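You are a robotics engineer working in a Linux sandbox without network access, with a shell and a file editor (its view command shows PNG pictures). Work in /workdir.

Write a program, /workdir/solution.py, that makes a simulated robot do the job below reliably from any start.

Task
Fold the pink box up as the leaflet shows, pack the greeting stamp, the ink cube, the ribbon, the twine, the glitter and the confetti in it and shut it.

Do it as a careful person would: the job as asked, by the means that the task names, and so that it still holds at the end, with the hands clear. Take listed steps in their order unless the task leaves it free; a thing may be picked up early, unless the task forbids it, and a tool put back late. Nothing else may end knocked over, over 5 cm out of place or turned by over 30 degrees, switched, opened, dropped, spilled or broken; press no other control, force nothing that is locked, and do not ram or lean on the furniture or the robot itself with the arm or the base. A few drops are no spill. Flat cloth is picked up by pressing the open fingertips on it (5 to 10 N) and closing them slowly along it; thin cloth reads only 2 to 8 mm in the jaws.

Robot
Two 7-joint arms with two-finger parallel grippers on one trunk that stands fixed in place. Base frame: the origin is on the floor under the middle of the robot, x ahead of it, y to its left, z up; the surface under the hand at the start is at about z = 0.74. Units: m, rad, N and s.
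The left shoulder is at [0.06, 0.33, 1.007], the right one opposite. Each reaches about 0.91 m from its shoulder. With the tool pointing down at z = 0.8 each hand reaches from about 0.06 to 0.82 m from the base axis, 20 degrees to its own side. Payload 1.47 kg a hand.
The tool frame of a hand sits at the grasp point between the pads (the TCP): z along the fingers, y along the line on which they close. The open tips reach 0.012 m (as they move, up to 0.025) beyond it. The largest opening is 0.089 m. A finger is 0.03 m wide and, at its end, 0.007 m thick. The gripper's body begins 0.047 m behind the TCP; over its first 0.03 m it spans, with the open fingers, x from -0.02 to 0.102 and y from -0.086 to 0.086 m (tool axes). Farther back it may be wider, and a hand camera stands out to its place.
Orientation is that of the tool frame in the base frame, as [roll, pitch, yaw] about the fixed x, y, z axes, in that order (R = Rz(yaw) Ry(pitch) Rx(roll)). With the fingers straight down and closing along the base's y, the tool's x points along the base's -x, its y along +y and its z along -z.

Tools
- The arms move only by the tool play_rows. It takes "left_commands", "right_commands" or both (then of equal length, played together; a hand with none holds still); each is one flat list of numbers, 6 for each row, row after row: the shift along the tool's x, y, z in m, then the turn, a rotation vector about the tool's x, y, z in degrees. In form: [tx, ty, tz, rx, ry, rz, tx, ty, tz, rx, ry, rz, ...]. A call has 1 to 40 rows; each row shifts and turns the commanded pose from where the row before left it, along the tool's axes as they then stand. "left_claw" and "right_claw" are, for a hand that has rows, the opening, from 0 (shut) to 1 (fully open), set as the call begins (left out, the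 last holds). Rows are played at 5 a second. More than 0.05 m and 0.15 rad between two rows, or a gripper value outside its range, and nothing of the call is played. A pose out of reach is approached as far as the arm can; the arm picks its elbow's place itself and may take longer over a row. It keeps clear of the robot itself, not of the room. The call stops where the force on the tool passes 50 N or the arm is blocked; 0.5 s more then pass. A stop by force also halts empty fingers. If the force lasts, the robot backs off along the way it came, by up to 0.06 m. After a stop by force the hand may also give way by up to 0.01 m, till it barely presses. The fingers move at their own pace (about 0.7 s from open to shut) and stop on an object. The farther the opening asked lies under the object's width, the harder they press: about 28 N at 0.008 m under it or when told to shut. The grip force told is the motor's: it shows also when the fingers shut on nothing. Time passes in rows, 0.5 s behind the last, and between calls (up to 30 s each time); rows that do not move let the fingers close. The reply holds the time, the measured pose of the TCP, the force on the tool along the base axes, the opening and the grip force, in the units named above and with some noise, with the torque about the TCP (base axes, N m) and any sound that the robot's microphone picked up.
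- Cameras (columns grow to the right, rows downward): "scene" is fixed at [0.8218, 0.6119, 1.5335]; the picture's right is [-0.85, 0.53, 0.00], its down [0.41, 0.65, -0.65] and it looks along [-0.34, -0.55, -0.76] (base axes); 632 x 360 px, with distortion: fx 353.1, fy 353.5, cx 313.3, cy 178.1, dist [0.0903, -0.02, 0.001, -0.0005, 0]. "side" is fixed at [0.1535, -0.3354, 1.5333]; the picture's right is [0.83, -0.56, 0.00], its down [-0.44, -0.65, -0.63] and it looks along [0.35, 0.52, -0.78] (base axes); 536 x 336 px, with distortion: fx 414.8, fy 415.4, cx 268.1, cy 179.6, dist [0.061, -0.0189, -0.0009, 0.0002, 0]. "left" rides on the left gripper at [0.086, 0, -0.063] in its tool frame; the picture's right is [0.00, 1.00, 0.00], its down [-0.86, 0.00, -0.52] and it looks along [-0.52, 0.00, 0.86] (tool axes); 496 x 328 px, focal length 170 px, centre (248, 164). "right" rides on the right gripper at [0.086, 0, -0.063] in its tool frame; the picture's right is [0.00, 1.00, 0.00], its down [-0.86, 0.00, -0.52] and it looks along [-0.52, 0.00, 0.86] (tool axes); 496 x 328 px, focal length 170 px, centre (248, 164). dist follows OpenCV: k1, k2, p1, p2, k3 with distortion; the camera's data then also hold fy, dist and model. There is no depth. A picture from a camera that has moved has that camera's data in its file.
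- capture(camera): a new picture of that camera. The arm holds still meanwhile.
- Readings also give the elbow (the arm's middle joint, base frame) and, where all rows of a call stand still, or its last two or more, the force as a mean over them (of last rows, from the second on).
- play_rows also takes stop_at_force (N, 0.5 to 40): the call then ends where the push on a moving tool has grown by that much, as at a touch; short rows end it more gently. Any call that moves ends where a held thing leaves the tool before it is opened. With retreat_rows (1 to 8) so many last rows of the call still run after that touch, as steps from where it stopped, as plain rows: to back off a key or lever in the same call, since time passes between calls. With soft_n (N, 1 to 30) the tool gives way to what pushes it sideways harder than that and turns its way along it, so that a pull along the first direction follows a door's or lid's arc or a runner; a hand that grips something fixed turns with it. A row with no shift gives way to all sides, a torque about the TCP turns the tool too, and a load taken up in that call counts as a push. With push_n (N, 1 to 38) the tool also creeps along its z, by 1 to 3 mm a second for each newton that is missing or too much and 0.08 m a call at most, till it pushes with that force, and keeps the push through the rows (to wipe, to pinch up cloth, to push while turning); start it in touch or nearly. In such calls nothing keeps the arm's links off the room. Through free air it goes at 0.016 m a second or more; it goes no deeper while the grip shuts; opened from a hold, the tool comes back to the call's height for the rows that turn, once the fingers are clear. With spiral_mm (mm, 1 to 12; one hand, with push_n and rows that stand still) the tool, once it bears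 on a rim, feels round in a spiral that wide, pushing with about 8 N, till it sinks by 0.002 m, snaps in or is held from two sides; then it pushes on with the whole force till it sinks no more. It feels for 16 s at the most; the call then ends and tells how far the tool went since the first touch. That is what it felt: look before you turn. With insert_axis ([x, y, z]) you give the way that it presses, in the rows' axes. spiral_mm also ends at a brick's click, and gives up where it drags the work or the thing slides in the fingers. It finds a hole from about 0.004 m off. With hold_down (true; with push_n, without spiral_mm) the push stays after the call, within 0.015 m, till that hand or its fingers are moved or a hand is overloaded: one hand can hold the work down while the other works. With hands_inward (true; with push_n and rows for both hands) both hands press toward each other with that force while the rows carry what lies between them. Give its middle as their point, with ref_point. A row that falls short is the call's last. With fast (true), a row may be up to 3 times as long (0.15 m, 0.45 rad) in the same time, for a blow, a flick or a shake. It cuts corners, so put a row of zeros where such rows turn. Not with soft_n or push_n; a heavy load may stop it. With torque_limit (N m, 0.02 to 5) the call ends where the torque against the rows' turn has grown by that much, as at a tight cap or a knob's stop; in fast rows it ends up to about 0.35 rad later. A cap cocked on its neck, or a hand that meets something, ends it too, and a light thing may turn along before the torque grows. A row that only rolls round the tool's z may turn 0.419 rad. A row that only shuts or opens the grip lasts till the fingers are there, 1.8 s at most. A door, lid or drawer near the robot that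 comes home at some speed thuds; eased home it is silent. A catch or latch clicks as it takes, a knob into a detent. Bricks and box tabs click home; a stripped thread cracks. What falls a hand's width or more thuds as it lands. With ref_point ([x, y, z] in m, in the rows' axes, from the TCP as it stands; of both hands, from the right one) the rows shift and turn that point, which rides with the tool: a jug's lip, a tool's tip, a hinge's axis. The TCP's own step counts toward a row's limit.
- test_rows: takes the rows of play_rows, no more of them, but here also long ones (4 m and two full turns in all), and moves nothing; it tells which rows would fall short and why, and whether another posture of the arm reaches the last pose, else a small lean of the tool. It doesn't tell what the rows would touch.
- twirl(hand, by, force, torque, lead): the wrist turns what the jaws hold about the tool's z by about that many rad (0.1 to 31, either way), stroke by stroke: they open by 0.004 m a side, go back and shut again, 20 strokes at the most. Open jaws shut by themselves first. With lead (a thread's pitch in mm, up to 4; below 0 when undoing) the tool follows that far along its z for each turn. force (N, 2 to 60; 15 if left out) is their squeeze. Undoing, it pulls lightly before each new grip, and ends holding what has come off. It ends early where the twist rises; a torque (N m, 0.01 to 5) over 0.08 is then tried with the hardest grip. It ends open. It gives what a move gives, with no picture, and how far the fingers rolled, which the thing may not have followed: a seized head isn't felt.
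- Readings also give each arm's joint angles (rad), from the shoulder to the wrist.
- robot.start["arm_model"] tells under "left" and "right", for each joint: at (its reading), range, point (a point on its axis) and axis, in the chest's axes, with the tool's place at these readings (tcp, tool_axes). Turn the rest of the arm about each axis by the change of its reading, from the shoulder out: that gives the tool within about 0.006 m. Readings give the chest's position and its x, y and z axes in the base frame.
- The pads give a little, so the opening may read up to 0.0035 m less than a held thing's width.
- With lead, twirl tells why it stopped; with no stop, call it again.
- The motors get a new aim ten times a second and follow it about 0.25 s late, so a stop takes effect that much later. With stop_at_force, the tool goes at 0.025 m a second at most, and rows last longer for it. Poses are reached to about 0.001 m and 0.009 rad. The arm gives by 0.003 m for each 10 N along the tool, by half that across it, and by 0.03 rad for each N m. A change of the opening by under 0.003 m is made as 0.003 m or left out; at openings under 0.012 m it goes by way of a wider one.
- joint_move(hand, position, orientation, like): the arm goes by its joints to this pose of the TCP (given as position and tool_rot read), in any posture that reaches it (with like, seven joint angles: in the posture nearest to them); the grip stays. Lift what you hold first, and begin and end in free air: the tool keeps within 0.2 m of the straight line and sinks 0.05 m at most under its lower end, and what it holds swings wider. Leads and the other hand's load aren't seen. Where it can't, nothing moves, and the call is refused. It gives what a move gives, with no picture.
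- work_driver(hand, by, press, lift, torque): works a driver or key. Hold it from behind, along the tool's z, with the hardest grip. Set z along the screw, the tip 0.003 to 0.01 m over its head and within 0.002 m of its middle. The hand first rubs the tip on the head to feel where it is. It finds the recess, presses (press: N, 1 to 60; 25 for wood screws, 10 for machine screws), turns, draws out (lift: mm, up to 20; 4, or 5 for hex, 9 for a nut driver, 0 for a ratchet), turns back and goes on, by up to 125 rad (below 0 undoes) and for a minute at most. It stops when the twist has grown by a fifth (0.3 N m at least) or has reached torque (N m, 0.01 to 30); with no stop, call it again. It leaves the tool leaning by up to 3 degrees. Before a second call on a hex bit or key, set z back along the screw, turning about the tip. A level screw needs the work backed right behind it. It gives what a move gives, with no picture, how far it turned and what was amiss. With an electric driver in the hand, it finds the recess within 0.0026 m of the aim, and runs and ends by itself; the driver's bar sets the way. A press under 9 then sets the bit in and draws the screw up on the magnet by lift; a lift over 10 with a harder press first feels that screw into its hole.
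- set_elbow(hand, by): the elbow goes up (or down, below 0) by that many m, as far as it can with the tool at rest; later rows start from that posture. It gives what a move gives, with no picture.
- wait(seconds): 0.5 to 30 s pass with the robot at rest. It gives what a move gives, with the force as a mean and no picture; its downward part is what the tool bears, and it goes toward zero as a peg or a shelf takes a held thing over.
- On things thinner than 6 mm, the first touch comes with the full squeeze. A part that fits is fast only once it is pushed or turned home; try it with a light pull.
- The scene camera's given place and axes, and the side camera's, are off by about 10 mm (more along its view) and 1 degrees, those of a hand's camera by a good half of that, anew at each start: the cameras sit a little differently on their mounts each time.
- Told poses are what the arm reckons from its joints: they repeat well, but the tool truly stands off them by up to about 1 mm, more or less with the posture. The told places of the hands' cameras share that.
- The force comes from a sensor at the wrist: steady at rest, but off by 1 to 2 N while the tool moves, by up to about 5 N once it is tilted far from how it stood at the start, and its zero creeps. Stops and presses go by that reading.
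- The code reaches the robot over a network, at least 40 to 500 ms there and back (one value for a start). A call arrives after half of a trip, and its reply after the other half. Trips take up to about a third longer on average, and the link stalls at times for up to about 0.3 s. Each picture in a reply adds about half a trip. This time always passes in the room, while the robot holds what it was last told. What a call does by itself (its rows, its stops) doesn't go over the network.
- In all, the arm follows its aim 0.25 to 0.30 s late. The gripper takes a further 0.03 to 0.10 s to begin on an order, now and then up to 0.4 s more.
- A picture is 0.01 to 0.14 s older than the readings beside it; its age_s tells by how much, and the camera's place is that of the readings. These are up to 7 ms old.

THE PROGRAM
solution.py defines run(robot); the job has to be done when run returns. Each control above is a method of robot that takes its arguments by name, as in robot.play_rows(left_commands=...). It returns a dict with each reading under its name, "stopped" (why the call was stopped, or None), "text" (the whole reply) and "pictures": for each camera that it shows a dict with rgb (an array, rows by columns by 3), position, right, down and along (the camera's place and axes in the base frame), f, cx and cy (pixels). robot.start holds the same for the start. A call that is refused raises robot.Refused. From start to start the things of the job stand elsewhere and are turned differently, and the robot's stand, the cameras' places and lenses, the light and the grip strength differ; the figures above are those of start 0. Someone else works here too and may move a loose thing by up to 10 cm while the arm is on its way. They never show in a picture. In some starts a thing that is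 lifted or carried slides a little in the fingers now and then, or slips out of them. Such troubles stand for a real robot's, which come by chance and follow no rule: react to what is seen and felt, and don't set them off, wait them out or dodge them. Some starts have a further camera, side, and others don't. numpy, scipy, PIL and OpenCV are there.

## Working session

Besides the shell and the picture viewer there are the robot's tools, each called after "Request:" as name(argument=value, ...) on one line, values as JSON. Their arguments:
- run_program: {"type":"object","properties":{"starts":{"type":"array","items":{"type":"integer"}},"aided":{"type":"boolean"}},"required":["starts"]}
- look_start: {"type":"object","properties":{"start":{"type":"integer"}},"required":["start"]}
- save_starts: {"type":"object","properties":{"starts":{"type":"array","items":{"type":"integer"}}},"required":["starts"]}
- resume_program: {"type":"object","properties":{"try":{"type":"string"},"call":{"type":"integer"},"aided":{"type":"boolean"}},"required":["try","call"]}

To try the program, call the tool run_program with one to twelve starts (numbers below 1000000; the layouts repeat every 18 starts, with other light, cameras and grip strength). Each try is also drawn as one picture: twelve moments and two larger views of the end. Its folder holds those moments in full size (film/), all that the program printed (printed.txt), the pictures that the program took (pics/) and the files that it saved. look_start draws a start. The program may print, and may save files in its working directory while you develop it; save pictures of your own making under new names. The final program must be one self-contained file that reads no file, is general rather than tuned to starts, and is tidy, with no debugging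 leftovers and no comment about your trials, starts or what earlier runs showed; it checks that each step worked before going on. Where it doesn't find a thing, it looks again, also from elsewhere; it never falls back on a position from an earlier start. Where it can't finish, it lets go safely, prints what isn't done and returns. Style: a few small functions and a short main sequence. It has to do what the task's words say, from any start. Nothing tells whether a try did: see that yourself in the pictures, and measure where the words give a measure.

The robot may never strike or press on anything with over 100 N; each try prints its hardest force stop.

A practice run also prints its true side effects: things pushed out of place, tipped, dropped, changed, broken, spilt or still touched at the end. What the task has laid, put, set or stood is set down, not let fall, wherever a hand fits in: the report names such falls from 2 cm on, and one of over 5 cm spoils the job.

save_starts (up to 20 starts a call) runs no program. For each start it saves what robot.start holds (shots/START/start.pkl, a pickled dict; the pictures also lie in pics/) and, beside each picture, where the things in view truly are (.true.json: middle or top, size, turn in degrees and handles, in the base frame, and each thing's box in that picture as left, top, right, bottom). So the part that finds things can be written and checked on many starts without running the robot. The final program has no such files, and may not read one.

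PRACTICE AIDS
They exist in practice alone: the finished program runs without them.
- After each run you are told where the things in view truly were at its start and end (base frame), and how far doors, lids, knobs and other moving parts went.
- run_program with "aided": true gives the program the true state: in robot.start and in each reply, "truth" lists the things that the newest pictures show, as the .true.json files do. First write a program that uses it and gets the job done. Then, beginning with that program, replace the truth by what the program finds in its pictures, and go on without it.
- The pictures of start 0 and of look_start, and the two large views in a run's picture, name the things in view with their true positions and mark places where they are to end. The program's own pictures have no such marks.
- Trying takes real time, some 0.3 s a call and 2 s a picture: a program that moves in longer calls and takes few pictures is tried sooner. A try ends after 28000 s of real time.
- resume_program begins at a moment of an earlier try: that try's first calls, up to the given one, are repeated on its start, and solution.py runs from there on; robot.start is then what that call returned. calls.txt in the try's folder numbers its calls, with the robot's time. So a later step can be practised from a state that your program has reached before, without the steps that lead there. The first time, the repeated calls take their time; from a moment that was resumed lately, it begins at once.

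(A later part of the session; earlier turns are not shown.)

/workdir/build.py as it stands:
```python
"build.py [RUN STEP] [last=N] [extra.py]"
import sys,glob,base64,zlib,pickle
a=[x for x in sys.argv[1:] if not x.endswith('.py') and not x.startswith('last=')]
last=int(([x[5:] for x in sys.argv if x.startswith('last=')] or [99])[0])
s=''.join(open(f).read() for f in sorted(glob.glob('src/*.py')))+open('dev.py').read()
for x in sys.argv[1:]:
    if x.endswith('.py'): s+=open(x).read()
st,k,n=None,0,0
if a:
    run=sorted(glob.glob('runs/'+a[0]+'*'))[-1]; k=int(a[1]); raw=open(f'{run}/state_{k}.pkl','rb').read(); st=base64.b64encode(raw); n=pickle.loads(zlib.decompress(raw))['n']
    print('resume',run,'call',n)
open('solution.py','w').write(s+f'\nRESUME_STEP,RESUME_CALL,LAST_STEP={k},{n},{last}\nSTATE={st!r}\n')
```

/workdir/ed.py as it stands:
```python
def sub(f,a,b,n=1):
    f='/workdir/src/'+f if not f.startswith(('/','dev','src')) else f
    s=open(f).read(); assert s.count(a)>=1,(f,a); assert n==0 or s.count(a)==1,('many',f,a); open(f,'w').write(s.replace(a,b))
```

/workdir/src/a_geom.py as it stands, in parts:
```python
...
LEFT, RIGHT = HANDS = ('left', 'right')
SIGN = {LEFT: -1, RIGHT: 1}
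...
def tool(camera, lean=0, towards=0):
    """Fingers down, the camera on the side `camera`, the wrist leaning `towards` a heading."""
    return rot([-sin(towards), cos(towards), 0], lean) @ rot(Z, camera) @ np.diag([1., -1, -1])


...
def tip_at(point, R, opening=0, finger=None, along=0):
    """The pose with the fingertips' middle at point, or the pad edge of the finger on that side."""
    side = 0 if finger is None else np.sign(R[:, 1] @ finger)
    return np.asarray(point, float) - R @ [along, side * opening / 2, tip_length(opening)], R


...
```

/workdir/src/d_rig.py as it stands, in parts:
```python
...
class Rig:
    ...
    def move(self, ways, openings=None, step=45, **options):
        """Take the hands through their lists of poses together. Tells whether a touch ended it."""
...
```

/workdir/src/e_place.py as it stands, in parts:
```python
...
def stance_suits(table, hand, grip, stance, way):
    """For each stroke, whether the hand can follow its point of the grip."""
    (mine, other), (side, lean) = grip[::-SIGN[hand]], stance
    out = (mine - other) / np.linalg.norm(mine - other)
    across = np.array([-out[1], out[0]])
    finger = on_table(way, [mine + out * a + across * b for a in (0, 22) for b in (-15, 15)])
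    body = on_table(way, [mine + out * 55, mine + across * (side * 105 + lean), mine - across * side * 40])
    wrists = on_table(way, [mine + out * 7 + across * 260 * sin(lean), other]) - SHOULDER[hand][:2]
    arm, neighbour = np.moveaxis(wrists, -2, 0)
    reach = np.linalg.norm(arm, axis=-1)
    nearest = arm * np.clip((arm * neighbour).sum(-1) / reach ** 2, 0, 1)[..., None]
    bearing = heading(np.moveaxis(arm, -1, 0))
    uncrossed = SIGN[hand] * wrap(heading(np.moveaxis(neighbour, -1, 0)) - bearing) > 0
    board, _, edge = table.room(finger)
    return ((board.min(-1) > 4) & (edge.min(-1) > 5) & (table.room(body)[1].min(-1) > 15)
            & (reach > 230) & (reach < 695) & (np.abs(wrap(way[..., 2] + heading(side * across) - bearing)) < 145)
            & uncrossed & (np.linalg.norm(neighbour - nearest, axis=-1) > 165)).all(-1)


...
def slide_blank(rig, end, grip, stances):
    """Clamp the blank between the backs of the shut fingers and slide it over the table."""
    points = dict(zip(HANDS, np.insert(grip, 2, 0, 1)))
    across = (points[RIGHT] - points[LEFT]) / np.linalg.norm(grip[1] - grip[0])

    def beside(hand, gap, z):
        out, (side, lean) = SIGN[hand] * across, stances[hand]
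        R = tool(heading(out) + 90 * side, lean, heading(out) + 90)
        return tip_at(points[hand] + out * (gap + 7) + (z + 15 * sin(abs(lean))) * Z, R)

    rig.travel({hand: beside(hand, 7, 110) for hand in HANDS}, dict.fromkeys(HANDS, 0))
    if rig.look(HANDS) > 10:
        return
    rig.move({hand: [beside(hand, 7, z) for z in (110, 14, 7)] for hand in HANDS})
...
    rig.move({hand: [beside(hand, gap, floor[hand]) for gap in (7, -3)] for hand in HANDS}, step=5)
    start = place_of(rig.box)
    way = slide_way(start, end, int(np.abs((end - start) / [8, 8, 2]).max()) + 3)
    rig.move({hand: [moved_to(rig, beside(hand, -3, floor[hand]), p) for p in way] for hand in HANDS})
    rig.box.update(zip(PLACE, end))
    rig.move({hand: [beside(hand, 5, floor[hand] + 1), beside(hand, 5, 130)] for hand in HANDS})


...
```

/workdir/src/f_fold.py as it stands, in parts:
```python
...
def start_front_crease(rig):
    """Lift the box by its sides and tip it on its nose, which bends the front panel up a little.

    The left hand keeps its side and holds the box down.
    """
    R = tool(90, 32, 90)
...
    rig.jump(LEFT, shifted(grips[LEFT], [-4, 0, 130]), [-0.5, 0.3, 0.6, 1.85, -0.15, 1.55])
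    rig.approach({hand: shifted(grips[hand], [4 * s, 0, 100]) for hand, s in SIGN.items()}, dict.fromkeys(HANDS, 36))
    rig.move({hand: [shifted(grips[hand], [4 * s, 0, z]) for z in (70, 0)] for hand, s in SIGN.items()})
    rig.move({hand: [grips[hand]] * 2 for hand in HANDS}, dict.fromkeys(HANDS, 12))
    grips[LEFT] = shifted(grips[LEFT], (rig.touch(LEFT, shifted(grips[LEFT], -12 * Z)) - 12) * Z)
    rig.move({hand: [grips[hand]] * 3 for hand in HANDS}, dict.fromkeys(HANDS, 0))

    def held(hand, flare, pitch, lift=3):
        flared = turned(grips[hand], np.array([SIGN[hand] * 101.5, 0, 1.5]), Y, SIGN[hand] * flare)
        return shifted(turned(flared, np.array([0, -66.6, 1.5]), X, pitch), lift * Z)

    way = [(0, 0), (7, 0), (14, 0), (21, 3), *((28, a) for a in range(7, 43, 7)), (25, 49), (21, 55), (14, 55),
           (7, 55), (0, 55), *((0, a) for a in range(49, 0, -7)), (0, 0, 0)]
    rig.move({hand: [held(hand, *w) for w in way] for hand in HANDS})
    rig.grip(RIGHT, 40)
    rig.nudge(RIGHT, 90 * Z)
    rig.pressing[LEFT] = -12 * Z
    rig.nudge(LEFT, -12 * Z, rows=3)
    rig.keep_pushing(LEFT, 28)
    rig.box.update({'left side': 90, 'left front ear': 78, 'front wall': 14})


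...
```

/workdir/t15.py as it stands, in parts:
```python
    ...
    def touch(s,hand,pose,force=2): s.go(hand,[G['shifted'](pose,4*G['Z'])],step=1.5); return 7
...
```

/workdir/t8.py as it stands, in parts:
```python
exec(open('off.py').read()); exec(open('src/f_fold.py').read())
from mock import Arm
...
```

```bash
cd /workdir; python3 - <<'E'
from ed import sub
sub('f_fold.py',"""    R = tool(90, 32, 90)
    grips = {hand: tip_at([s * 101.5, -3, 16], R, 3) for hand, s in SIGN.items()}
""","""    grips = {LEFT: tip_at([-101.5, -3, 16], tool(90, 32, 90), 3), RIGHT: tip_at([101.5, -3, 14], tool(90, 18, 90), 3)}
""")
sub('e_place.py',"""    floor = {hand: rig.touch(hand, beside(hand, 7, -4)) - 3.5 for hand in HANDS}
    rig.move({hand: [beside(hand, gap, floor[hand]) for gap in (7, -3)] for hand in HANDS}, step=5)
""","""    floor = {hand: rig.touch(hand, beside(hand, 7, -4)) - 4 for hand in HANDS}
    rig.move({hand: [beside(hand, gap, floor[hand] + z) for gap, z in ((7, -0.8), (-3, -0.8), (-3, -0.8), (-3, 2.5))]
              for hand in HANDS}, step=3)
""")
sub('e_place.py',"beside(hand, -3, floor[hand]), p)","beside(hand, -3, floor[hand] + 2.5), p)")
sub('e_place.py',"[beside(hand, 5, floor[hand] + 1), beside(hand, 5, 130)]","[beside(hand, 5, floor[hand] + 2.5), beside(hand, 5, 130)]")
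sub('e_place.py',"[8, 8, 2]).max()","[12, 12, 3]).max()")
sub('e_place.py',"(board.min(-1) > 4)","(board.min(-1) > 6)")
E
python3 build.py
```

```text
(no output)
```

Request:
run_program(starts=[18,21,20,23,24,27,31,35], aided=true)

```text
start 18: the program ran to its end; ended at 292 s after 173 calls; force stops 0; side effects: none; picture: runs/044_start18/film.png
truly, at the start (base frame, m): pink box middle [0.427, 0.223, 0.741], turned -42.0 degrees; greeting stamp middle [0.494, -0.064, 0.757], turned -89.0 degrees; pink box inside top [0.428, 0.224, 0.743], turned -42.0 degrees; ink cube middle [0.491, -0.154, 0.757], turned -103.0 degrees; ribbon middle [0.671, -0.08, 0.757], turned -104.0 degrees; twine middle [0.663, -0.171, 0.757], turned -86.0 degrees; glitter middle [0.582, -0.069, 0.757], turned -88.0 degrees; confetti middle [0.574, -0.16, 0.757], turned -102.0 degrees; pink box front wall middle [0.367, 0.155, 0.741], turned to -0.0 degrees (shut 90.0, open 0.0); pink box right side middle [0.52, 0.14, 0.741], turned to 0.0 degrees (shut 90.0, open 0.0); pink box right front ear middle [0.459, 0.071, 0.741], turned to -0.0 degrees (shut 90.0, open 0.0); pink box wall top middle [0.349, 0.135, 0.741], turned to -0.0 degrees (shut 90.0, open 0.0); project board middle [0.58, -0.117, 0.744], turned -95.0 degrees; pink box inner wall middle [0.331, 0.116, 0.741], turned to -0.0 degrees (shut 90.0, open 0.0); pink box back wall middle [0.486, 0.291, 0.741], turned to -0.0 degrees (shut 90.0, open 0.0); pink box right back ear middle [0.58, 0.207, 0.741], turned to 0.0 degrees (shut 90.0, open 0.0)
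truly, at the end (base frame, m): pink box middle [0.459, 0.185, 0.741], turned -84.0 degrees; greeting stamp middle [0.494, -0.064, 0.757], turned -89.0 degrees; pink box inside top [0.46, 0.185, 0.743], turned -84.0 degrees; ink cube middle [0.491, -0.154, 0.757], turned -103.0 degrees; ribbon middle [0.671, -0.08, 0.757], turned -104.0 degrees; twine middle [0.663, -0.171, 0.757], turned -86.0 degrees; glitter middle [0.582, -0.069, 0.757], turned -88.0 degrees; confetti middle [0.574, -0.16, 0.757], turned -102.0 degrees; pink box wall top middle [0.395, 0.178, 0.79], turned to 70.0 degrees (shut 90.0, open 0.0); pink box inner wall middle [0.4, 0.179, 0.768], turned to 107.3 degrees (shut 90.0, open 0.0); pink box front wall middle [0.392, 0.178, 0.765], turned to 89.7 degrees (shut 90.0, open 0.0); pink box right front ear middle [0.403, 0.106, 0.766], turned to 89.6 degrees (shut 90.0, open 0.0); pink box right side middle [0.469, 0.083, 0.765], turned to 88.3 degrees (shut 90.0, open 0.0); pink box left front ear middle [0.388, 0.251, 0.765], turned to 89.6 degrees (shut 90.0, open 0.0); pink box right back ear middle [0.529, 0.116, 0.766], turned to 91.4 degrees (shut 90.0, open 0.0); pink box left side middle [0.448, 0.286, 0.765], turned to 89.2 degrees (shut 90.0, open 0.0)
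truly, parts that move: pink box front wall turns from 90 (shut) to 0 (open) degrees: -0 at the start, -0 to 90.5 on the way, 89.7 at the end; pink box right side turns from 90 (shut) to 0 (open) degrees: 0 at the start, -0.1 to 138 on the way, 88.3 at the end; pink box right front ear turns from 90 (shut) to 0 (open) degrees: -0 at the start, -7.3 to 98.8 on the way, 89.6 at the end; pink box wall top turns from 90 (shut) to 0 (open) degrees: -0 at the start, -0 to 98.2 on the way, 70 at the end; pink box inner wall turns from 90 (shut) to 0 (open) degrees: -0 at the start, -0 to 108.3 on the way, 107.3 at the end; pink box back wall turns from 90 (shut) to 0 (open) degrees: -0 at the start, -0 to 0.9 on the way, 0.2 at the end; pink box right back ear turns from 90 (shut) to 0 (open) degrees: 0 at the start, -7.2 to 172 on the way, 91.4 at the end; pink box left side turns from 90 (shut) to 0 (open) degrees: 0 at the start, -0.3 to 139.9 on the way, 89.2 at the end
FAILED 6 lock the front wall the tabs did not click into their slots call 170

start 21: the program ran to its end; ended at 659 s after 380 calls; force stops 0; side effects: none; picture: runs/044_start21/film.png
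truly, at the start (base frame, m): pink box middle [0.541, 0.283, 0.741], turned 10.0 degrees; greeting stamp middle [0.625, -0.111, 0.757], turned 116.0 degrees; pink box inside top [0.541, 0.285, 0.743], turned 10.0 degrees; ink cube middle [0.59, -0.028, 0.757], turned 102.0 degrees; ribbon middle [0.457, -0.171, 0.757], turned 101.0 degrees; twine middle [0.426, -0.084, 0.757], turned 119.0 degrees; glitter middle [0.543, -0.144, 0.757], turned 117.0 degrees; confetti middle [0.512, -0.057, 0.757], turned 103.0 degrees; pink box left side middle [0.418, 0.261, 0.741], turned to 0.0 degrees (shut 90.0, open 0.0); pink box left front ear middle [0.434, 0.17, 0.741], turned to -0.0 degrees (shut 90.0, open 0.0); pink box left back ear middle [0.402, 0.349, 0.741], turned to 0.0 degrees (shut 90.0, open 0.0); pink box front wall middle [0.557, 0.194, 0.741], turned to -0.0 degrees (shut 90.0, open 0.0); project board middle [0.525, -0.099, 0.744], turned 110.0 degrees; pink box back wall middle [0.525, 0.372, 0.741], turned to -0.0 degrees (shut 90.0, open 0.0); pink box wall top middle [0.562, 0.168, 0.741], turned to -0.0 degrees (shut 90.0, open 0.0); pink box inner wall middle [0.566, 0.142, 0.741], turned to -0.0 degrees (shut 90.0, open 0.0)
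truly, at the end (base frame, m): pink box middle [0.404, 0.178, 0.741], turned -86.0 degrees; greeting stamp middle [0.384, 0.173, 0.752], turned -176.0 degrees; pink box inside top [0.405, 0.178, 0.743], turned -86.0 degrees; ink cube middle [0.426, 0.183, 0.752], turned -86.0 degrees; ribbon middle [0.376, 0.234, 0.752], turned 179.0 degrees; twine middle [0.433, 0.122, 0.752], turned -177.0 degrees; glitter middle [0.386, 0.114, 0.752], turned -164.0 degrees; confetti middle [0.424, 0.242, 0.752], turned 168.0 degrees; pink box wall top middle [0.34, 0.174, 0.789], turned to 82.9 degrees (shut 90.0, open 0.0); pink box lid flap middle [0.349, 0.174, 0.775], turned to 88.9 degrees (shut 90.0, open 0.0); pink box front wall middle [0.337, 0.174, 0.765], turned to 89.4 degrees (shut 90.0, open 0.0); pink box inner wall middle [0.344, 0.174, 0.766], turned to 96.2 degrees (shut 90.0, open 0.0); pink box lid middle [0.411, 0.179, 0.791], turned to 90.1 degrees (shut 90.0, open 0.0); pink box back wall middle [0.471, 0.183, 0.765], turned to 87.1 degrees (shut 90.0, open 0.0); pink box right front ear middle [0.345, 0.101, 0.766], turned to 89.6 degrees (shut 90.0, open 0.0); pink box left front ear middle [0.335, 0.246, 0.765], turned to 89.6 degrees (shut 90.0, open 0.0)
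truly, parts that move: pink box left side turns from 90 (shut) to 0 (open) degrees: 0 at the start, 0 to 139.6 on the way, 89.2 at the end; pink box left front ear turns from 90 (shut) to 0 (open) degrees: -0 at the start, -10.6 to 98.2 on the way, 89.6 at the end; pink box left back ear turns from 90 (shut) to 0 (open) degrees: 0 at the start, -10.6 to 172 on the way, 89.3 at the end; pink box front wall turns from 90 (shut) to 0 (open) degrees: -0 at the start, -0 to 90.6 on the way, 89.4 at the end; pink box back wall turns from 90 (shut) to 0 (open) degrees: -0 at the start, -0.2 to 90.6 on the way, 87.1 at the end; pink box wall top turns from 90 (shut) to 0 (open) degrees: -0 at the start, -0 to 98.4 on the way, 82.9 at the end; pink box inner wall turns from 90 (shut) to 0 (open) degrees: -0 at the start, -0 to 108.4 on the way, 96.2 at the end; pink box left lid wing turns from 90 (shut) to 0 (open) degrees: 0 at the start, 0 to 151.6 on the way, 86.4 at the end
DONE

start 20: the program ran to its end; ended at 191 s after 117 calls; force stops 0; side effects: swap box is still touched; swap box left side is still touched; picture: runs/044_start20/film.png
truly, at the start (base frame, m): pink box middle [0.522, 0.199, 0.741], turned -72.0 degrees; greeting stamp middle [0.741, -0.166, 0.757], turned 83.0 degrees; pink box inside top [0.523, 0.199, 0.743], turned -72.0 degrees; ink cube middle [0.756, -0.077, 0.757], turned 69.0 degrees; ribbon middle [0.567, -0.125, 0.757], turned 68.0 degrees; twine middle [0.589, -0.036, 0.757], turned 86.0 degrees; glitter middle [0.654, -0.149, 0.757], turned 84.0 degrees; confetti middle [0.675, -0.059, 0.757], turned 70.0 degrees; pink box front wall middle [0.436, 0.171, 0.741], turned to -0.0 degrees (shut 90.0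, open 0.0); pink box wall top middle [0.41, 0.163, 0.741], turned to -0.0 degrees (shut 90.0, open 0.0); pink box inner wall middle [0.385, 0.154, 0.741], turned to -0.0 degrees (shut 90.0, open 0.0); pink box right front ear middle [0.473, 0.051, 0.741], turned to -0.0 degrees (shut 90.0, open 0.0); pink box right side middle [0.561, 0.08, 0.741], turned to 0.0 degrees (shut 90.0, open 0.0); pink box left front ear middle [0.395, 0.289, 0.741], turned to -0.0 degrees (shut 90.0, open 0.0); pink box left side middle [0.483, 0.318, 0.741], turned to 0.0 degrees (shut 90.0, open 0.0); pink box back wall middle [0.608, 0.227, 0.741], turned to -0.0 degrees (shut 90.0, open 0.0)
truly, at the end (base frame, m): pink box middle [0.488, 0.203, 0.741], turned -81.0 degrees; greeting stamp middle [0.741, -0.166, 0.757], turned 83.0 degrees; pink box inside top [0.49, 0.203, 0.743], turned -81.0 degrees; ink cube middle [0.756, -0.077, 0.757], turned 69.0 degrees; ribbon middle [0.567, -0.125, 0.757], turned 68.0 degrees; twine middle [0.589, -0.036, 0.757], turned 86.0 degrees; glitter middle [0.654, -0.149, 0.757], turned 84.0 degrees; confetti middle [0.675, -0.059, 0.757], turned 70.0 degrees; pink box left side middle [0.473, 0.304, 0.765], turned to 89.5 degrees (shut 90.0, open 0.0); pink box left back ear middle [0.54, 0.287, 0.765], turned to 88.3 degrees (shut 90.0, open 0.0); pink box left front ear middle [0.41, 0.265, 0.765], turned to 80.6 degrees (shut 90.0, open 0.0); pink box inner wall middle [0.35, 0.182, 0.766], turned to 1.3 degrees (shut 90.0, open 0.0); pink box wall top middle [0.375, 0.186, 0.757], turned to 1.3 degrees (shut 90.0, open 0.0); pink box right front ear middle [0.421, 0.109, 0.769], turned to 52.3 degrees (shut 90.0, open 0.0); pink box back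 wall middle [0.578, 0.217, 0.741], turned to 0.2 degrees (shut 90.0, open 0.0); pink box front wall middle [0.4, 0.19, 0.749], turned to 17.7 degrees (shut 90.0, open 0.0)
truly, parts that move: pink box front wall turns from 90 (shut) to 0 (open) degrees: -0 at the start, -0 to 17.7 on the way, 17.7 at the end; pink box wall top turns from 90 (shut) to 0 (open) degrees: -0 at the start, -0 to 1.3 on the way, 1.3 at the end; pink box inner wall turns from 90 (shut) to 0 (open) degrees: -0 at the start, -0 to 1.3 on the way, 1.3 at the end; pink box right front ear turns from 90 (shut) to 0 (open) degrees: -0 at the start, -6.3 to 99.8 on the way, 52.3 at the end; pink box right side turns from 90 (shut) to 0 (open) degrees: 0 at the start, 0 to 137.5 on the way, 78.7 at the end; pink box left front ear turns from 90 (shut) to 0 (open) degrees: -0 at the start, -9.9 to 98.8 on the way, 80.6 at the end; pink box left side turns from 90 (shut) to 0 (open) degrees: 0 at the start, -0.2 to 139.3 on the way, 89.5 at the end; pink box back wall turns from 90 (shut) to 0 (open) degrees: -0 at the start, -0 to 0.6 on the way, 0.2 at the end
FAILED 5 roll the front wall over the right hand did not get where it should call 114

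start 23: the program ran to its end; ended at 394 s after 196 calls; force stops 0; side effects: swap box lid is still touched; swap box right dust is still touched; picture: runs/044_start23/film.png
truly, at the start (base frame, m): pink box middle [0.544, 0.278, 0.741], turned -25.0 degrees; greeting stamp middle [0.493, -0.037, 0.757], turned -56.0 degrees; pink box inside top [0.545, 0.28, 0.743], turned -25.0 degrees; ink cube middle [0.539, -0.114, 0.757], turned -70.0 degrees; ribbon middle [0.65, 0.046, 0.757], turned -71.0 degrees; twine middle [0.693, -0.035, 0.757], turned -53.0 degrees; glitter middle [0.569, 0.007, 0.757], turned -55.0 degrees; confetti middle [0.612, -0.075, 0.757], turned -69.0 degrees; project board middle [0.593, -0.035, 0.744], turned -62.0 degrees; pink box left front ear middle [0.392, 0.248, 0.741], turned to -0.0 degrees (shut 90.0, open 0.0); pink box wall top middle [0.494, 0.172, 0.741], turned to -0.0 degrees (shut 90.0, open 0.0); pink box front wall middle [0.505, 0.197, 0.741], turned to -0.0 degrees (shut 90.0, open 0.0); pink box left side middle [0.431, 0.332, 0.741], turned to 0.0 degrees (shut 90.0, open 0.0); pink box inner wall middle [0.483, 0.149, 0.741], turned to -0.0 degrees (shut 90.0, open 0.0); pink box left back ear middle [0.47, 0.413, 0.741], turned to 0.0 degrees (shut 90.0, open 0.0); pink box back wall middle [0.583, 0.36, 0.741], turned to -0.0 degrees (shut 90.0, open 0.0)
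truly, at the end (base frame, m): pink box middle [0.397, 0.219, 0.783], turned -75.0 degrees; greeting stamp middle [0.493, -0.037, 0.757], turned -56.0 degrees; pink box inside top [0.399, 0.219, 0.784], turned -75.0 degrees; ink cube middle [0.539, -0.114, 0.757], turned -70.0 degrees; ribbon middle [0.65, 0.046, 0.757], turned -71.0 degrees; twine middle [0.693, -0.035, 0.757], turned -53.0 degrees; glitter middle [0.569, 0.007, 0.757], turned -55.0 degrees; confetti middle [0.612, -0.075, 0.757], turned -69.0 degrees; pink box right lid wing middle [0.58, 0.164, 0.759], turned to 83.1 degrees (shut 90.0, open 0.0); pink box lid middle [0.552, 0.259, 0.741], turned to 0.0 degrees (shut 90.0, open 0.0); pink box lid flap middle [0.63, 0.28, 0.742], turned to 0.4 degrees (shut 90.0, open 0.0); pink box left lid wing middle [0.526, 0.371, 0.742], turned to 0.3 degrees (shut 90.0, open 0.0); pink box back wall middle [0.47, 0.238, 0.741], turned to 38.9 degrees (shut 90.0, open 0.0); pink box left back ear middle [0.439, 0.308, 0.762], turned to 90.8 degrees (shut 90.0, open 0.0); pink box right back ear middle [0.478, 0.162, 0.762], turned to 89.9 degrees (shut 90.0, open 0.0); pink box right side middle [0.437, 0.124, 0.802], turned to 88.8 degrees (shut 90.0, open 0.0)
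truly, parts that move: pink box left front ear turns from 90 (shut) to 0 (open) degrees: -0 at the start, -10.5 to 101.3 on the way, 89.6 at the end; pink box wall top turns from 90 (shut) to 0 (open) degrees: -0 at the start, -0 to 97.8 on the way, 81.6 at the end; pink box front wall turns from 90 (shut) to 0 (open) degrees: -0 at the start, -0 to 90.5 on the way, 89.4 at the end; pink box left side turns from 90 (shut) to 0 (open) degrees: 0 at the start, 0 to 139.5 on the way, 89.4 at the end; pink box inner wall turns from 90 (shut) to 0 (open) degrees: -0 at the start, -0 to 108.9 on the way, 97.4 at the end; pink box left back ear turns from 90 (shut) to 0 (open) degrees: 0 at the start, -10.5 to 171.7 on the way, 90.8 at the end; pink box back wall turns from 90 (shut) to 0 (open) degrees: -0 at the start, -0.4 to 83.9 on the way, 38.9 at the end; pink box right front ear turns from 90 (shut) to 0 (open) degrees: -0 at the start, -6.5 to 101.1 on the way, 89.6 at the end
FAILED 8 crease the wings and the flap the right hand did not get where it should call 193

start 24: the program ran to its end; ended at 614 s after 365 calls; force stops 0; side effects: none; picture: runs/044_start24/film.png
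truly, at the start (base frame, m): pink box middle [0.6, 0.201, 0.741], turned -50.0 degrees; greeting stamp middle [0.483, -0.137, 0.757], turned -57.0 degrees; pink box inside top [0.601, 0.202, 0.743], turned -50.0 degrees; ink cube middle [0.528, -0.215, 0.757], turned -71.0 degrees; ribbon middle [0.642, -0.057, 0.757], turned -72.0 degrees; twine middle [0.683, -0.139, 0.757], turned -54.0 degrees; glitter middle [0.56, -0.095, 0.757], turned -56.0 degrees; confetti middle [0.602, -0.177, 0.757], turned -70.0 degrees; project board middle [0.584, -0.137, 0.744], turned -63.0 degrees; pink box left front ear middle [0.449, 0.238, 0.741], turned to -0.0 degrees (shut 90.0, open 0.0); pink box inner wall middle [0.489, 0.109, 0.741], turned to -0.0 degrees (shut 90.0, open 0.0); pink box wall top middle [0.51, 0.126, 0.741], turned to -0.0 degrees (shut 90.0, open 0.0); pink box front wall middle [0.53, 0.143, 0.741], turned to -0.0 degrees (shut 90.0, open 0.0); pink box left side middle [0.52, 0.297, 0.741], turned to 0.0 degrees (shut 90.0, open 0.0); pink box left back ear middle [0.59, 0.354, 0.741], turned to 0.0 degrees (shut 90.0, open 0.0); pink box right front ear middle [0.608, 0.045, 0.741], turned to -0.0 degrees (shut 90.0, open 0.0)
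truly, at the end (base frame, m): pink box middle [0.445, 0.166, 0.741], turned -95.0 degrees; greeting stamp middle [0.421, 0.165, 0.752], turned -5.0 degrees; pink box inside top [0.447, 0.166, 0.743], turned -95.0 degrees; ink cube middle [0.467, 0.169, 0.752], turned -5.0 degrees; ribbon middle [0.43, 0.226, 0.752], turned -18.0 degrees; twine middle [0.467, 0.106, 0.752], turned 2.0 degrees; glitter middle [0.421, 0.106, 0.752], turned -1.0 degrees; confetti middle [0.478, 0.225, 0.752], turned 0.0 degrees; pink box wall top middle [0.382, 0.172, 0.789], turned to 82.2 degrees (shut 90.0, open 0.0); pink box lid flap middle [0.655, 0.146, 0.849], turned to 61.9 degrees (shut 90.0, open 0.0); pink box front wall middle [0.379, 0.172, 0.765], turned to 89.4 degrees (shut 90.0, open 0.0); pink box inner wall middle [0.386, 0.171, 0.766], turned to 96.9 degrees (shut 90.0, open 0.0); pink box right front ear middle [0.375, 0.099, 0.766], turned to 89.6 degrees (shut 90.0, open 0.0); pink box left front ear middle [0.389, 0.244, 0.766], turned to 89.6 degrees (shut 90.0, open 0.0); pink box lid middle [0.604, 0.151, 0.799], turned to -1.7 degrees (shut 90.0, open 0.0); pink box left lid wing middle [0.607, 0.249, 0.815], turned to 86.3 degrees (shut 90.0, open 0.0)
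truly, parts that move: pink box left front ear turns from 90 (shut) to 0 (open) degrees: -0 at the start, -10.8 to 100.1 on the way, 89.6 at the end; pink box inner wall turns from 90 (shut) to 0 (open) degrees: -0 at the start, -0 to 105.7 on the way, 96.9 at the end; pink box wall top turns from 90 (shut) to 0 (open) degrees: -0 at the start, -0 to 97.8 on the way, 82.2 at the end; pink box front wall turns from 90 (shut) to 0 (open) degrees: -0 at the start, -0 to 90.5 on the way, 89.4 at the end; pink box left side turns from 90 (shut) to 0 (open) degrees: 0 at the start, -0.1 to 139.7 on the way, 89 at the end; pink box left back ear turns from 90 (shut) to 0 (open) degrees: 0 at the start, -10.8 to 171.4 on the way, 87.1 at the end; pink box right front ear turns from 90 (shut) to 0 (open) degrees: -0 at the start, -7 to 97.6 on the way, 89.6 at the end; pink box back wall turns from 90 (shut) to 0 (open) degrees: -0 at the start, -0.3 to 85.8 on the way, 32.7 at the end
FAILED 11 shut the lid the left hand did not get where it should call 362

start 27: the program ran to its end; ended at 42 s after 24 calls; force stops 1, the hardest at 50 N; side effects: none; picture: runs/044_start27/film.png
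truly, at the start (base frame, m): pink box middle [0.427, 0.138, 0.741], turned -10.0 degrees; greeting stamp middle [0.599, -0.182, 0.757], turned 109.0 degrees; pink box inside top [0.427, 0.14, 0.743], turned -10.0 degrees; ink cube middle [0.574, -0.095, 0.757], turned 95.0 degrees; ribbon middle [0.426, -0.223, 0.757], turned 94.0 degrees; twine middle [0.405, -0.133, 0.757], turned 113.0 degrees; glitter middle [0.514, -0.205, 0.757], turned 110.0 degrees; confetti middle [0.493, -0.115, 0.757], turned 97.0 degrees; pink box right side middle [0.55, 0.116, 0.741], turned to 0.0 degrees (shut 90.0, open 0.0); pink box right front ear middle [0.534, 0.025, 0.741], turned to -0.0 degrees (shut 90.0, open 0.0); pink box front wall middle [0.411, 0.049, 0.741], turned to -0.0 degrees (shut 90.0, open 0.0); pink box wall top middle [0.406, 0.022, 0.741], turned to -0.0 degrees (shut 90.0, open 0.0); pink box right back ear middle [0.565, 0.205, 0.741], turned to 0.0 degrees (shut 90.0, open 0.0); pink box inner wall middle [0.402, -0.004, 0.741], turned to -0.0 degrees (shut 90.0, open 0.0); pink box back wall middle [0.442, 0.227, 0.741], turned to -0.0 degrees (shut 90.0, open 0.0); pink box left side middle [0.303, 0.16, 0.741], turned to 0.0 degrees (shut 90.0, open 0.0)
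truly, at the end (base frame, m): pink box middle [0.427, 0.138, 0.741], turned -10.0 degrees; greeting stamp middle [0.599, -0.182, 0.757], turned 109.0 degrees; pink box inside top [0.427, 0.14, 0.743], turned -10.0 degrees; ink cube middle [0.574, -0.095, 0.757], turned 95.0 degrees; ribbon middle [0.426, -0.223, 0.757], turned 94.0 degrees; twine middle [0.405, -0.133, 0.757], turned 113.0 degrees; glitter middle [0.514, -0.205, 0.757], turned 110.0 degrees; confetti middle [0.493, -0.115, 0.757], turned 97.0 degrees; pink box right side middle [0.55, 0.116, 0.741], turned to 0.0 degrees (shut 90.0, open 0.0); pink box left side middle [0.303, 0.16, 0.741], turned to 0.0 degrees (shut 90.0, open 0.0); pink box left back ear middle [0.319, 0.248, 0.741], turned to 0.0 degrees (shut 90.0, open 0.0); pink box right back ear middle [0.565, 0.205, 0.741], turned to 0.0 degrees (shut 90.0, open 0.0); pink box right front ear middle [0.534, 0.025, 0.741], turned to -0.0 degrees (shut 90.0, open 0.0); pink box left front ear middle [0.287, 0.069, 0.741], turned to -0.0 degrees (shut 90.0, open 0.0); pink box left lid wing middle [0.345, 0.333, 0.741], turned to 0.0 degrees (shut 90.0, open 0.0); pink box back wall middle [0.442, 0.227, 0.741], turned to -0.0 degrees (shut 90.0, open 0.0)
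truly, parts that move: pink box right side turns from 90 (shut) to 0 (open) degrees: 0 at the start, 0 to 0 on the way, 0 at the end; pink box right front ear turns from 90 (shut) to 0 (open) degrees: -0 at the start, -0 to -0 on the way, -0 at the end; pink box front wall turns from 90 (shut) to 0 (open) degrees: -0 at the start, -0 to -0 on the way, -0 at the end; pink box wall top turns from 90 (shut) to 0 (open) degrees: -0 at the start, -0 to -0 on the way, -0 at the end; pink box right back ear turns from 90 (shut) to 0 (open) degrees: 0 at the start, 0 to 0 on the way, 0 at the end; pink box inner wall turns from 90 (shut) to 0 (open) degrees: -0 at the start, -0 to -0 on the way, -0 at the end; pink box back wall turns from 90 (shut) to 0 (open) degrees: -0 at the start, -0 to -0 on the way, -0 at the end; pink box left side turns from 90 (shut) to 0 (open) degrees: 0 at the start, 0 to 0 on the way, 0 at the end
FAILED 1 move it into place a move was stopped (stopped in row 5 (left hand): the force on the tool passed its limit at 50 N (the readings are from after the stop); the commanded pose is now the measured one) call 21

start 31: the program ran to its end; ended at 761 s after 382 calls; force stops 0; side effects: none; picture: runs/044_start31/film.png
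truly, at the start (base frame, m): pink box middle [0.572, 0.28, 0.741], turned 41.0 degrees; greeting stamp middle [0.664, -0.236, 0.757], turned 69.0 degrees; pink box inside top [0.571, 0.282, 0.743], turned 41.0 degrees; ink cube middle [0.701, -0.154, 0.757], turned 55.0 degrees; ribbon middle [0.506, -0.154, 0.757], turned 54.0 degrees; twine middle [0.548, -0.072, 0.757], turned 72.0 degrees; glitter middle [0.585, -0.198, 0.757], turned 70.0 degrees; confetti middle [0.627, -0.116, 0.757], turned 56.0 degrees; pink box left side middle [0.478, 0.198, 0.741], turned to 0.0 degrees (shut 90.0, open 0.0); pink box left back ear middle [0.419, 0.266, 0.741], turned to 0.0 degrees (shut 90.0, open 0.0); pink box left front ear middle [0.538, 0.129, 0.741], turned to -0.0 degrees (shut 90.0, open 0.0); pink box left lid wing middle [0.369, 0.34, 0.741], turned to 0.0 degrees (shut 90.0, open 0.0); pink box back wall middle [0.513, 0.349, 0.741], turned to -0.0 degrees (shut 90.0, open 0.0); pink box front wall middle [0.631, 0.212, 0.741], turned to -0.0 degrees (shut 90.0, open 0.0); pink box lid middle [0.457, 0.413, 0.741], turned to -0.0 degrees (shut 90.0, open 0.0); pink box wall top middle [0.649, 0.192, 0.741], turned to -0.0 degrees (shut 90.0, open 0.0)
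truly, at the end (base frame, m): pink box middle [0.405, 0.178, 0.741], turned -86.0 degrees; greeting stamp middle [0.386, 0.17, 0.752], turned -176.0 degrees; pink box inside top [0.407, 0.178, 0.743], turned -86.0 degrees; ink cube middle [0.431, 0.181, 0.752], turned 94.0 degrees; ribbon middle [0.381, 0.235, 0.752], turned 133.0 degrees; twine middle [0.434, 0.121, 0.752], turned 137.0 degrees; glitter middle [0.43, 0.241, 0.752], turned 149.0 degrees; confetti middle [0.388, 0.112, 0.752], turned 135.0 degrees; pink box wall top middle [0.342, 0.173, 0.789], turned to 82.6 degrees (shut 90.0, open 0.0); pink box lid flap middle [0.35, 0.174, 0.777], turned to 89.5 degrees (shut 90.0, open 0.0); pink box front wall middle [0.339, 0.173, 0.765], turned to 89.4 degrees (shut 90.0, open 0.0); pink box inner wall middle [0.346, 0.173, 0.766], turned to 96.5 degrees (shut 90.0, open 0.0); pink box lid middle [0.413, 0.178, 0.792], turned to 89.3 degrees (shut 90.0, open 0.0); pink box left front ear middle [0.337, 0.246, 0.766], turned to 89.6 degrees (shut 90.0, open 0.0); pink box back wall middle [0.473, 0.182, 0.765], turned to 87.0 degrees (shut 90.0, open 0.0); pink box right back ear middle [0.474, 0.107, 0.765], turned to 89.3 degrees (shut 90.0, open 0.0)
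truly, parts that move: pink box left side turns from 90 (shut) to 0 (open) degrees: 0 at the start, 0 to 139.9 on the way, 89.1 at the end; pink box left back ear turns from 90 (shut) to 0 (open) degrees: 0 at the start, -11.3 to 171.9 on the way, 89.3 at the end; pink box left front ear turns from 90 (shut) to 0 (open) degrees: -0 at the start, -11.3 to 100.3 on the way, 89.6 at the end; pink box left lid wing turns from 90 (shut) to 0 (open) degrees: 0 at the start, 0 to 153.3 on the way, 88 at the end; pink box back wall turns from 90 (shut) to 0 (open) degrees: -0 at the start, -0.1 to 90.5 on the way, 87 at the end; pink box front wall turns from 90 (shut) to 0 (open) degrees: -0 at the start, -0 to 90.5 on the way, 89.4 at the end; pink box lid turns from 90 (shut) to 0 (open) degrees: -0 at the start, -0.6 to 89.3 on the way, 89.3 at the end; pink box wall top turns from 90 (shut) to 0 (open) degrees: -0 at the start, -0.1 to 98.3 on the way, 82.6 at the end
DONE

start 35: the program ran to its end; ended at 666 s after 362 calls; force stops 0; side effects: none; picture: runs/044_start35/film.png
truly, at the start (base frame, m): pink box middle [0.546, 0.185, 0.741], turned 4.0 degrees; greeting stamp middle [0.691, -0.173, 0.757], turned 106.0 degrees; pink box inside top [0.546, 0.187, 0.743], turned 4.0 degrees; ink cube middle [0.67, -0.086, 0.757], turned 92.0 degrees; ribbon middle [0.516, -0.205, 0.757], turned 91.0 degrees; twine middle [0.5, -0.114, 0.757], turned 110.0 degrees; glitter middle [0.605, -0.192, 0.757], turned 107.0 degrees; confetti middle [0.589, -0.101, 0.757], turned 94.0 degrees; pink box left front ear middle [0.428, 0.085, 0.741], turned to -0.0 degrees (shut 90.0, open 0.0); pink box left side middle [0.421, 0.177, 0.741],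 turned to 0.0 degrees (shut 90.0, open 0.0); pink box front wall middle [0.553, 0.095, 0.741], turned to -0.0 degrees (shut 90.0, open 0.0); pink box wall top middle [0.554, 0.069, 0.741], turned to -0.0 degrees (shut 90.0, open 0.0); pink box inner wall middle [0.556, 0.042, 0.741], turned to -0.0 degrees (shut 90.0, open 0.0); pink box left back ear middle [0.415, 0.266, 0.741], turned to 0.0 degrees (shut 90.0, open 0.0); pink box back wall middle [0.54, 0.275, 0.741], turned to -0.0 degrees (shut 90.0, open 0.0); project board middle [0.595, -0.145, 0.744], turned 100.0 degrees
truly, at the end (base frame, m): pink box middle [0.401, 0.182, 0.741], turned -86.0 degrees; greeting stamp middle [0.38, 0.177, 0.752], turned -176.0 degrees; pink box inside top [0.403, 0.182, 0.743], turned -86.0 degrees; ink cube middle [0.428, 0.188, 0.752], turned -176.0 degrees; ribbon middle [0.376, 0.24, 0.752], turned 171.0 degrees; twine middle [0.431, 0.126, 0.752], turned 173.0 degrees; glitter middle [0.385, 0.118, 0.752], turned -174.0 degrees; confetti middle [0.426, 0.245, 0.752], turned 157.0 degrees; pink box wall top middle [0.338, 0.178, 0.789], turned to 82.7 degrees (shut 90.0, open 0.0); pink box lid flap middle [0.346, 0.178, 0.776], turned to 89.1 degrees (shut 90.0, open 0.0); pink box front wall middle [0.334, 0.177, 0.765], turned to 89.4 degrees (shut 90.0, open 0.0); pink box inner wall middle [0.341, 0.178, 0.766], turned to 96.4 degrees (shut 90.0, open 0.0); pink box lid middle [0.408, 0.182, 0.792], turned to 89.9 degrees (shut 90.0, open 0.0); pink box back wall middle [0.469, 0.186, 0.765], turned to 87.0 degrees (shut 90.0, open 0.0); pink box left front ear middle [0.333, 0.25, 0.765], turned to 89.6 degrees (shut 90.0, open 0.0); pink box right front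 ear middle [0.342, 0.105, 0.766], turned to 89.6 degrees (shut 90.0, open 0.0)
truly, parts that move: pink box left front ear turns from 90 (shut) to 0 (open) degrees: -0 at the start, -9.9 to 98.9 on the way, 89.6 at the end; pink box left side turns from 90 (shut) to 0 (open) degrees: 0 at the start, 0 to 139.3 on the way, 89.2 at the end; pink box front wall turns from 90 (shut) to 0 (open) degrees: -0 at the start, -0 to 90.6 on the way, 89.4 at the end; pink box wall top turns from 90 (shut) to 0 (open) degrees: -0 at the start, -0 to 98.2 on the way, 82.7 at the end; pink box inner wall turns from 90 (shut) to 0 (open) degrees: -0 at the start, -0 to 108.3 on the way, 96.4 at the end; pink box left back ear turns from 90 (shut) to 0 (open) degrees: 0 at the start, -9.9 to 172 on the way, 89.3 at the end; pink box back wall turns from 90 (shut) to 0 (open) degrees: -0 at the start, -0.1 to 90.5 on the way, 87 at the end; pink box left lid wing turns from 90 (shut) to 0 (open) degrees: 0 at the start, 0 to 151.7 on the way, 86.8 at the end
DONE
```

```bash
cd /workdir
python3 sm.py 044 | cut -c1-420 | grep -v '^ *$'
```

```text
## start18 |0@0 |1@14 426,223,-42 look26:d36[0,1|0]0.015 |2@38 460,185,-86 (ls82) 62:left (lbe96lfe48) |3@76 (rs82) (rbe93rfe46) |4@113 |5@126 (fw18) |6@141 
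   !FAILED Failed('the tabs did not click into their slots') 
## start20 |0@0 |1@14 522,199,-72 look26:d22[1,5|1]0.028 |2@26 482,204,-83 (ls83) (lbe90lfe48) |3@63 (rs82) (rbe91rfe48) |4@100 |5@113 
   !114 R 34,-142,104 e21,48,4 a23 w0 q0.2,0.5,0.9,2.0,-0.6,0.8,2.4 right hand out of reach, approached as far as the arm can: row 11 (row 11: the arm would meet the other ar
   !FAILED Failed('the right hand did not get where it should') 
## start21 |0@0 |1@14 541,282,10 look26:d36[0,0|0]0.017 look38:d21[0,1|2]0.034 |2@50 450,199,-84 (ls81) 73:left 75:left (lbe98lfe51) |3@89 (rs82) (rbe90rfe48) |4@126 |5@139 (fw18) |6@154 |7@179 |8@191 395,190,-84 (rw88) (lw88) (f65) |9@248 (bw35) (bw33) |10@259 403,177,-86 look273:d2[0,0|0]0.126 look305:d2[-1,0|0]0.080  sight 344 conf None |11@362 (bw35) 373:left (l89) |end@380
## start23 |0@0 |1@14 544,279,-25 |2@38 425,226,-78 (ls82) (lbe95lfe50) |3@75 (rs82) (rbe93rfe49) |4@112 124:F-3,-8,34 |5@125 (fw16) |6@140 |7@165 |8@177 380,215,-76 
   !192 R 122,196,22 e18,1,-3 F4,1,2 rlw=73 [0,2|0 t39] right hand out of reach, approached as far as the arm can: row 10 (row 10: the arm is stretched; short by 0.003 m and 
   !193 R 116,193,24 e36,-2,11 F3,0,1 rlw=83 right hand out of reach, approached as far as the arm can: row 4 (row 4: the arm is stretched; short by 0.005 m and 0.0 rad)
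   !FAILED Failed('the right hand did not get where it should') 
## start24 |0@0 |1@14 602,200,-51 look26:d132[-1,-1|0]0.016 |2@38 470,185,-86 (ls81) (lbe90lfe46) |3@75 (rs82) (rbe90rfe50) |4@112 |5@125 (fw15) |6@140 |7@165 |8@177 395,185,-86 (rw88) (lw88) (f64) |9@234 (bw36) (bw32) |10@245 433,176,-90 look259:d2[-1,-2|1]0.075 look291:d18[-2,-2|-1]0.055  sight 343 conf None |11@361 
   !362 L -15,202,207 e-15,-59,21 w69 q0.2,0.9,0.2,0.7,-0.1,1.8,1.8 R -1,-89,124 w0 q1.0,0.4,0.2,1.9,-0.6,0.9,-1.5 left hand out of reach, approached as far as the arm can: r
   !FAILED Failed('the left hand did not get where it should') 
## start27 |0@0 |1@14 426,138,-10 
   !21 L -159,21,4 R 158,19,4 STOP stopped in row 5 (left hand): the force on the tool passed its limit a
   !FAILED Failed('a move was stopped (stopped in row 5 (left hand): the force on the tool passed its limit at 50 N (the readings are from after the stop); the commanded pose
## start31 |0@0 |1@14 573,281,41 look26:d57[0,0|-1]0.018 look38:d65[0,0|0]0.017 |2@50 461,185,-86 (ls82) (lbe93lfe51) |3@87 (rs83) (rbe91rfe48) |4@124 |5@137 (fw19) |6@152 |7@177 |8@189 395,185,-86 (rw89) (lw90) (f64) |9@246 (bw37) (bw33) |10@257 404,179,-86 look271:d3[-1,-2|0]0.139 look303:d3[0,-2|0]0.072  sight 326 glit None  sight 330 glit ('43,81', 27, '')  sight 346 conf None  sight 350 conf ('197,-309', 27, '')
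## start35 |0@0 |1@14 547,186,4 look38:d8[1,-1|0]0.014 |2@38 462,181,-84 (ls82) (lbe92lfe48) |3@75 (rs83) (rbe94rfe45) |4@112 |5@125 (fw17) |6@140 |7@165 |8@177 395,185,-86 (rw90) (lw88) (f65) |9@234 (bw36) (bw32) |10@245 401,178,-86 |11@344 (bw35) 355:left (l89) |end@362
```

```bash
cd /workdir; grep -h -A3 -E "^(21|33) " runs/044_start{18,20,21,23,24,27,31,35}/log.txt | grep -E "^(2[123]|3[345]) " | cut -c1-130 | head -48; sed -n '/== 1 /,$p' runs/044_start27/log.txt | cut -c1-200 | head -8
```

```text
21 L -154,19,1 F-3,0,0 R 155,19,1 e2,-1,-2 F3,0,0
22 L -45,116,3 q-0.3,0.2,0.3,2.5,-0.1,0.5,0.1 R 172,-98,3 q0.4,0.6,0.3,1.8,-0.3,0.7,0.8 [38,-4|-32]
23 L -161,20,131 R 161,19,129 [-10,-7|12]
33 L -155,19,2 F-3,0,0 R 154,19,1 F3,0,0 [0,-1|0]
34 L -135,57,3 F1,-1,3 R 163,-6,3 q0.4,0.6,0.3,1.8,-0.2,0.7,0.8 [10,6|-12]
35 L -161,19,129 R 162,20,129 [0,0|0]
21 L -154,20,2 F-3,0,0 R 155,20,0 e2,0,-2 F3,0,0 [1,-2|0]
22 L -163,14,3 R 130,-71,2 [-16,-32|-10]
23 L -161,20,130 R 161,20,131 [3,17|6]
33 R 48,-2,6 e-4,4,12 F4,-5,28
35 L -125,-1,8 w62
21 L 15,281,2 F0,4,0 R 16,-172,0 e1,-3,-2 F0,-4,0 [1,0|0]
22 L 111,123,3 F-1,1,3 R -217,-181,2 q0.7,0.4,0.2,2.1,-0.2,0.6,1.7 [-85,-48|-39]
23 L 15,287,130 R 16,-177,130 [8,19|8]
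33 L -155,20,1 F-3,0,0 R 154,19,4 [-1,0|0]
34 L -75,114,3 q-0.5,0.2,0.4,2.5,-0.2,0.5,0.2 R 101,-137,6 q0.9,0.5,-0.2,2.1,-0.3,0.4,0.9 [-4,-19|-46]
35 L -162,19,130 R 162,18,133 [-6,3|9]
21 L 14,281,1 F0,4,0 R 16,-172,4 e1,-3,-2 F0,-4,0
22 L 122,204,2 F2,4,0 R -78,-203,4 e-2,-3,-2 F-1,-4,0 [-16,-42|-27]
23 L 14,288,129 R 15,-177,134 [-1,0|0]
33 L -154,19,2 F-3,0,0 R 155,19,5 F3,0,1 [1,-1|0]
34 L -167,3,3 F-2,1,0 R 111,-134,4 e1,-2,-2 F3,-1,0 q0.7,0.5,0.1,2.0,-0.5,0.4,1.0 [-37,-83|-26]
35 L -161,20,130 R 161,20,134 [0,-1|0]
21 L -154,-40,2 R 155,-41,5 F3,0,0 [0,1|1]
22 L -219,-53,3 R 31,-231,6 q0.8,0.4,-0.0,2.2,-0.5,0.3,1.2 [-30,-34|-13]
23 L -161,-41,130 R 162,-41,133 [-10,86|22]
33 L -155,20,1 F-3,0,0 R 155,19,4 [0,-1|0]
34 L -159,-8,2 F-3,1,0 R 128,-124,5 e2,-1,-1 F3,-1,0 [-24,-85|-22]
35 L -161,20,130 R 161,20,135 [0,-1|0]
21 L -159,21,4 R 158,19,4 STOP stopped in row 5 (left hand): the force on the tool passed its limit a
21 L 154,-39,1 F3,0,0 R -155,-40,4 e-2,0,-3 F-4,0,0 [0,1|0]
22 L 33,-94,3 R -267,-38,6 q0.5,0.5,0.3,2.1,0.2,0.5,1.6 [-61,-13|-8]
23 L 161,-40,129 R -161,-40,134 [45,22|3]
33 L -16,280,1 F0,5,0 R -16,-173,1 e-1,-4,-2 F0,-5,0 [0,-2|0]
34 L 186,111,3 q-0.5,0.7,0.4,1.8,-0.3,0.8,-0.6 R -234,-46,3 F1,-1,2 q0.7,0.4,0.2,2.1,-0.2,0.6,1.7 [-47,-5|-48]
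35 L -15,287,129 R -15,-178,130 [13,19|21]
21 L 15,281,6 F-1,3,0 R 16,-172,6 e1,-3,-1 F0,-3,0
22 L 189,90,8 e1,2,1 F3,2,0 q-0.3,0.8,0.4,1.5,-0.1,0.7,-1.0 R -203,-137,5 e-2,-1,-2 F-4,-2,0 q0.4,0.3,0.4,2.3,0.3,0.5,1.5 [-63,-37
23 L 16,287,134 R 15,-177,134 [0,0|0]
33 L -154,20,2 F-3,0,0 R 155,19,2 [0,-1|0]
34 L -172,95,3 R 93,-59,3 F-1,-1,3 q0.4,0.6,0.3,1.8,-0.2,0.7,0.8 [-46,0|-28]
35 L -161,20,130 R 162,20,129 [5,1|2]
== 1 move it into place (call 14, t=20) at 426,138,-10 [1,0|0]
15 L -165,21,115 w0 q-0.2,-0.9,0.5,2.9,0.8,1.1,1.2 R 163,20,113 w0 q0.2,0.8,0.6,1.3,-0.3,0.9,-0.6 [1,0|0]
  look   8R  10L  11R  13L  14R  16L  17R  d2 [0,0|0] mis 0.010 0.3s
18 L -162,19,11 R 163,20,10
19 L -162,20,4 q-0.2,-0.3,0.7,3.0,1.1,0.5,1.0 STOP
20 R 163,20,4 STOP
21 L -159,21,4 R 158,19,4 STOP stopped in row 5 (left hand): the force on the tool passed its limit a
FAILED Failed('a move was stopped (stopped in row 5 (left hand): the force on the tool passed its limit at 50 N (the readings are from after the stop); the commanded pose is now the measured one)') 
```

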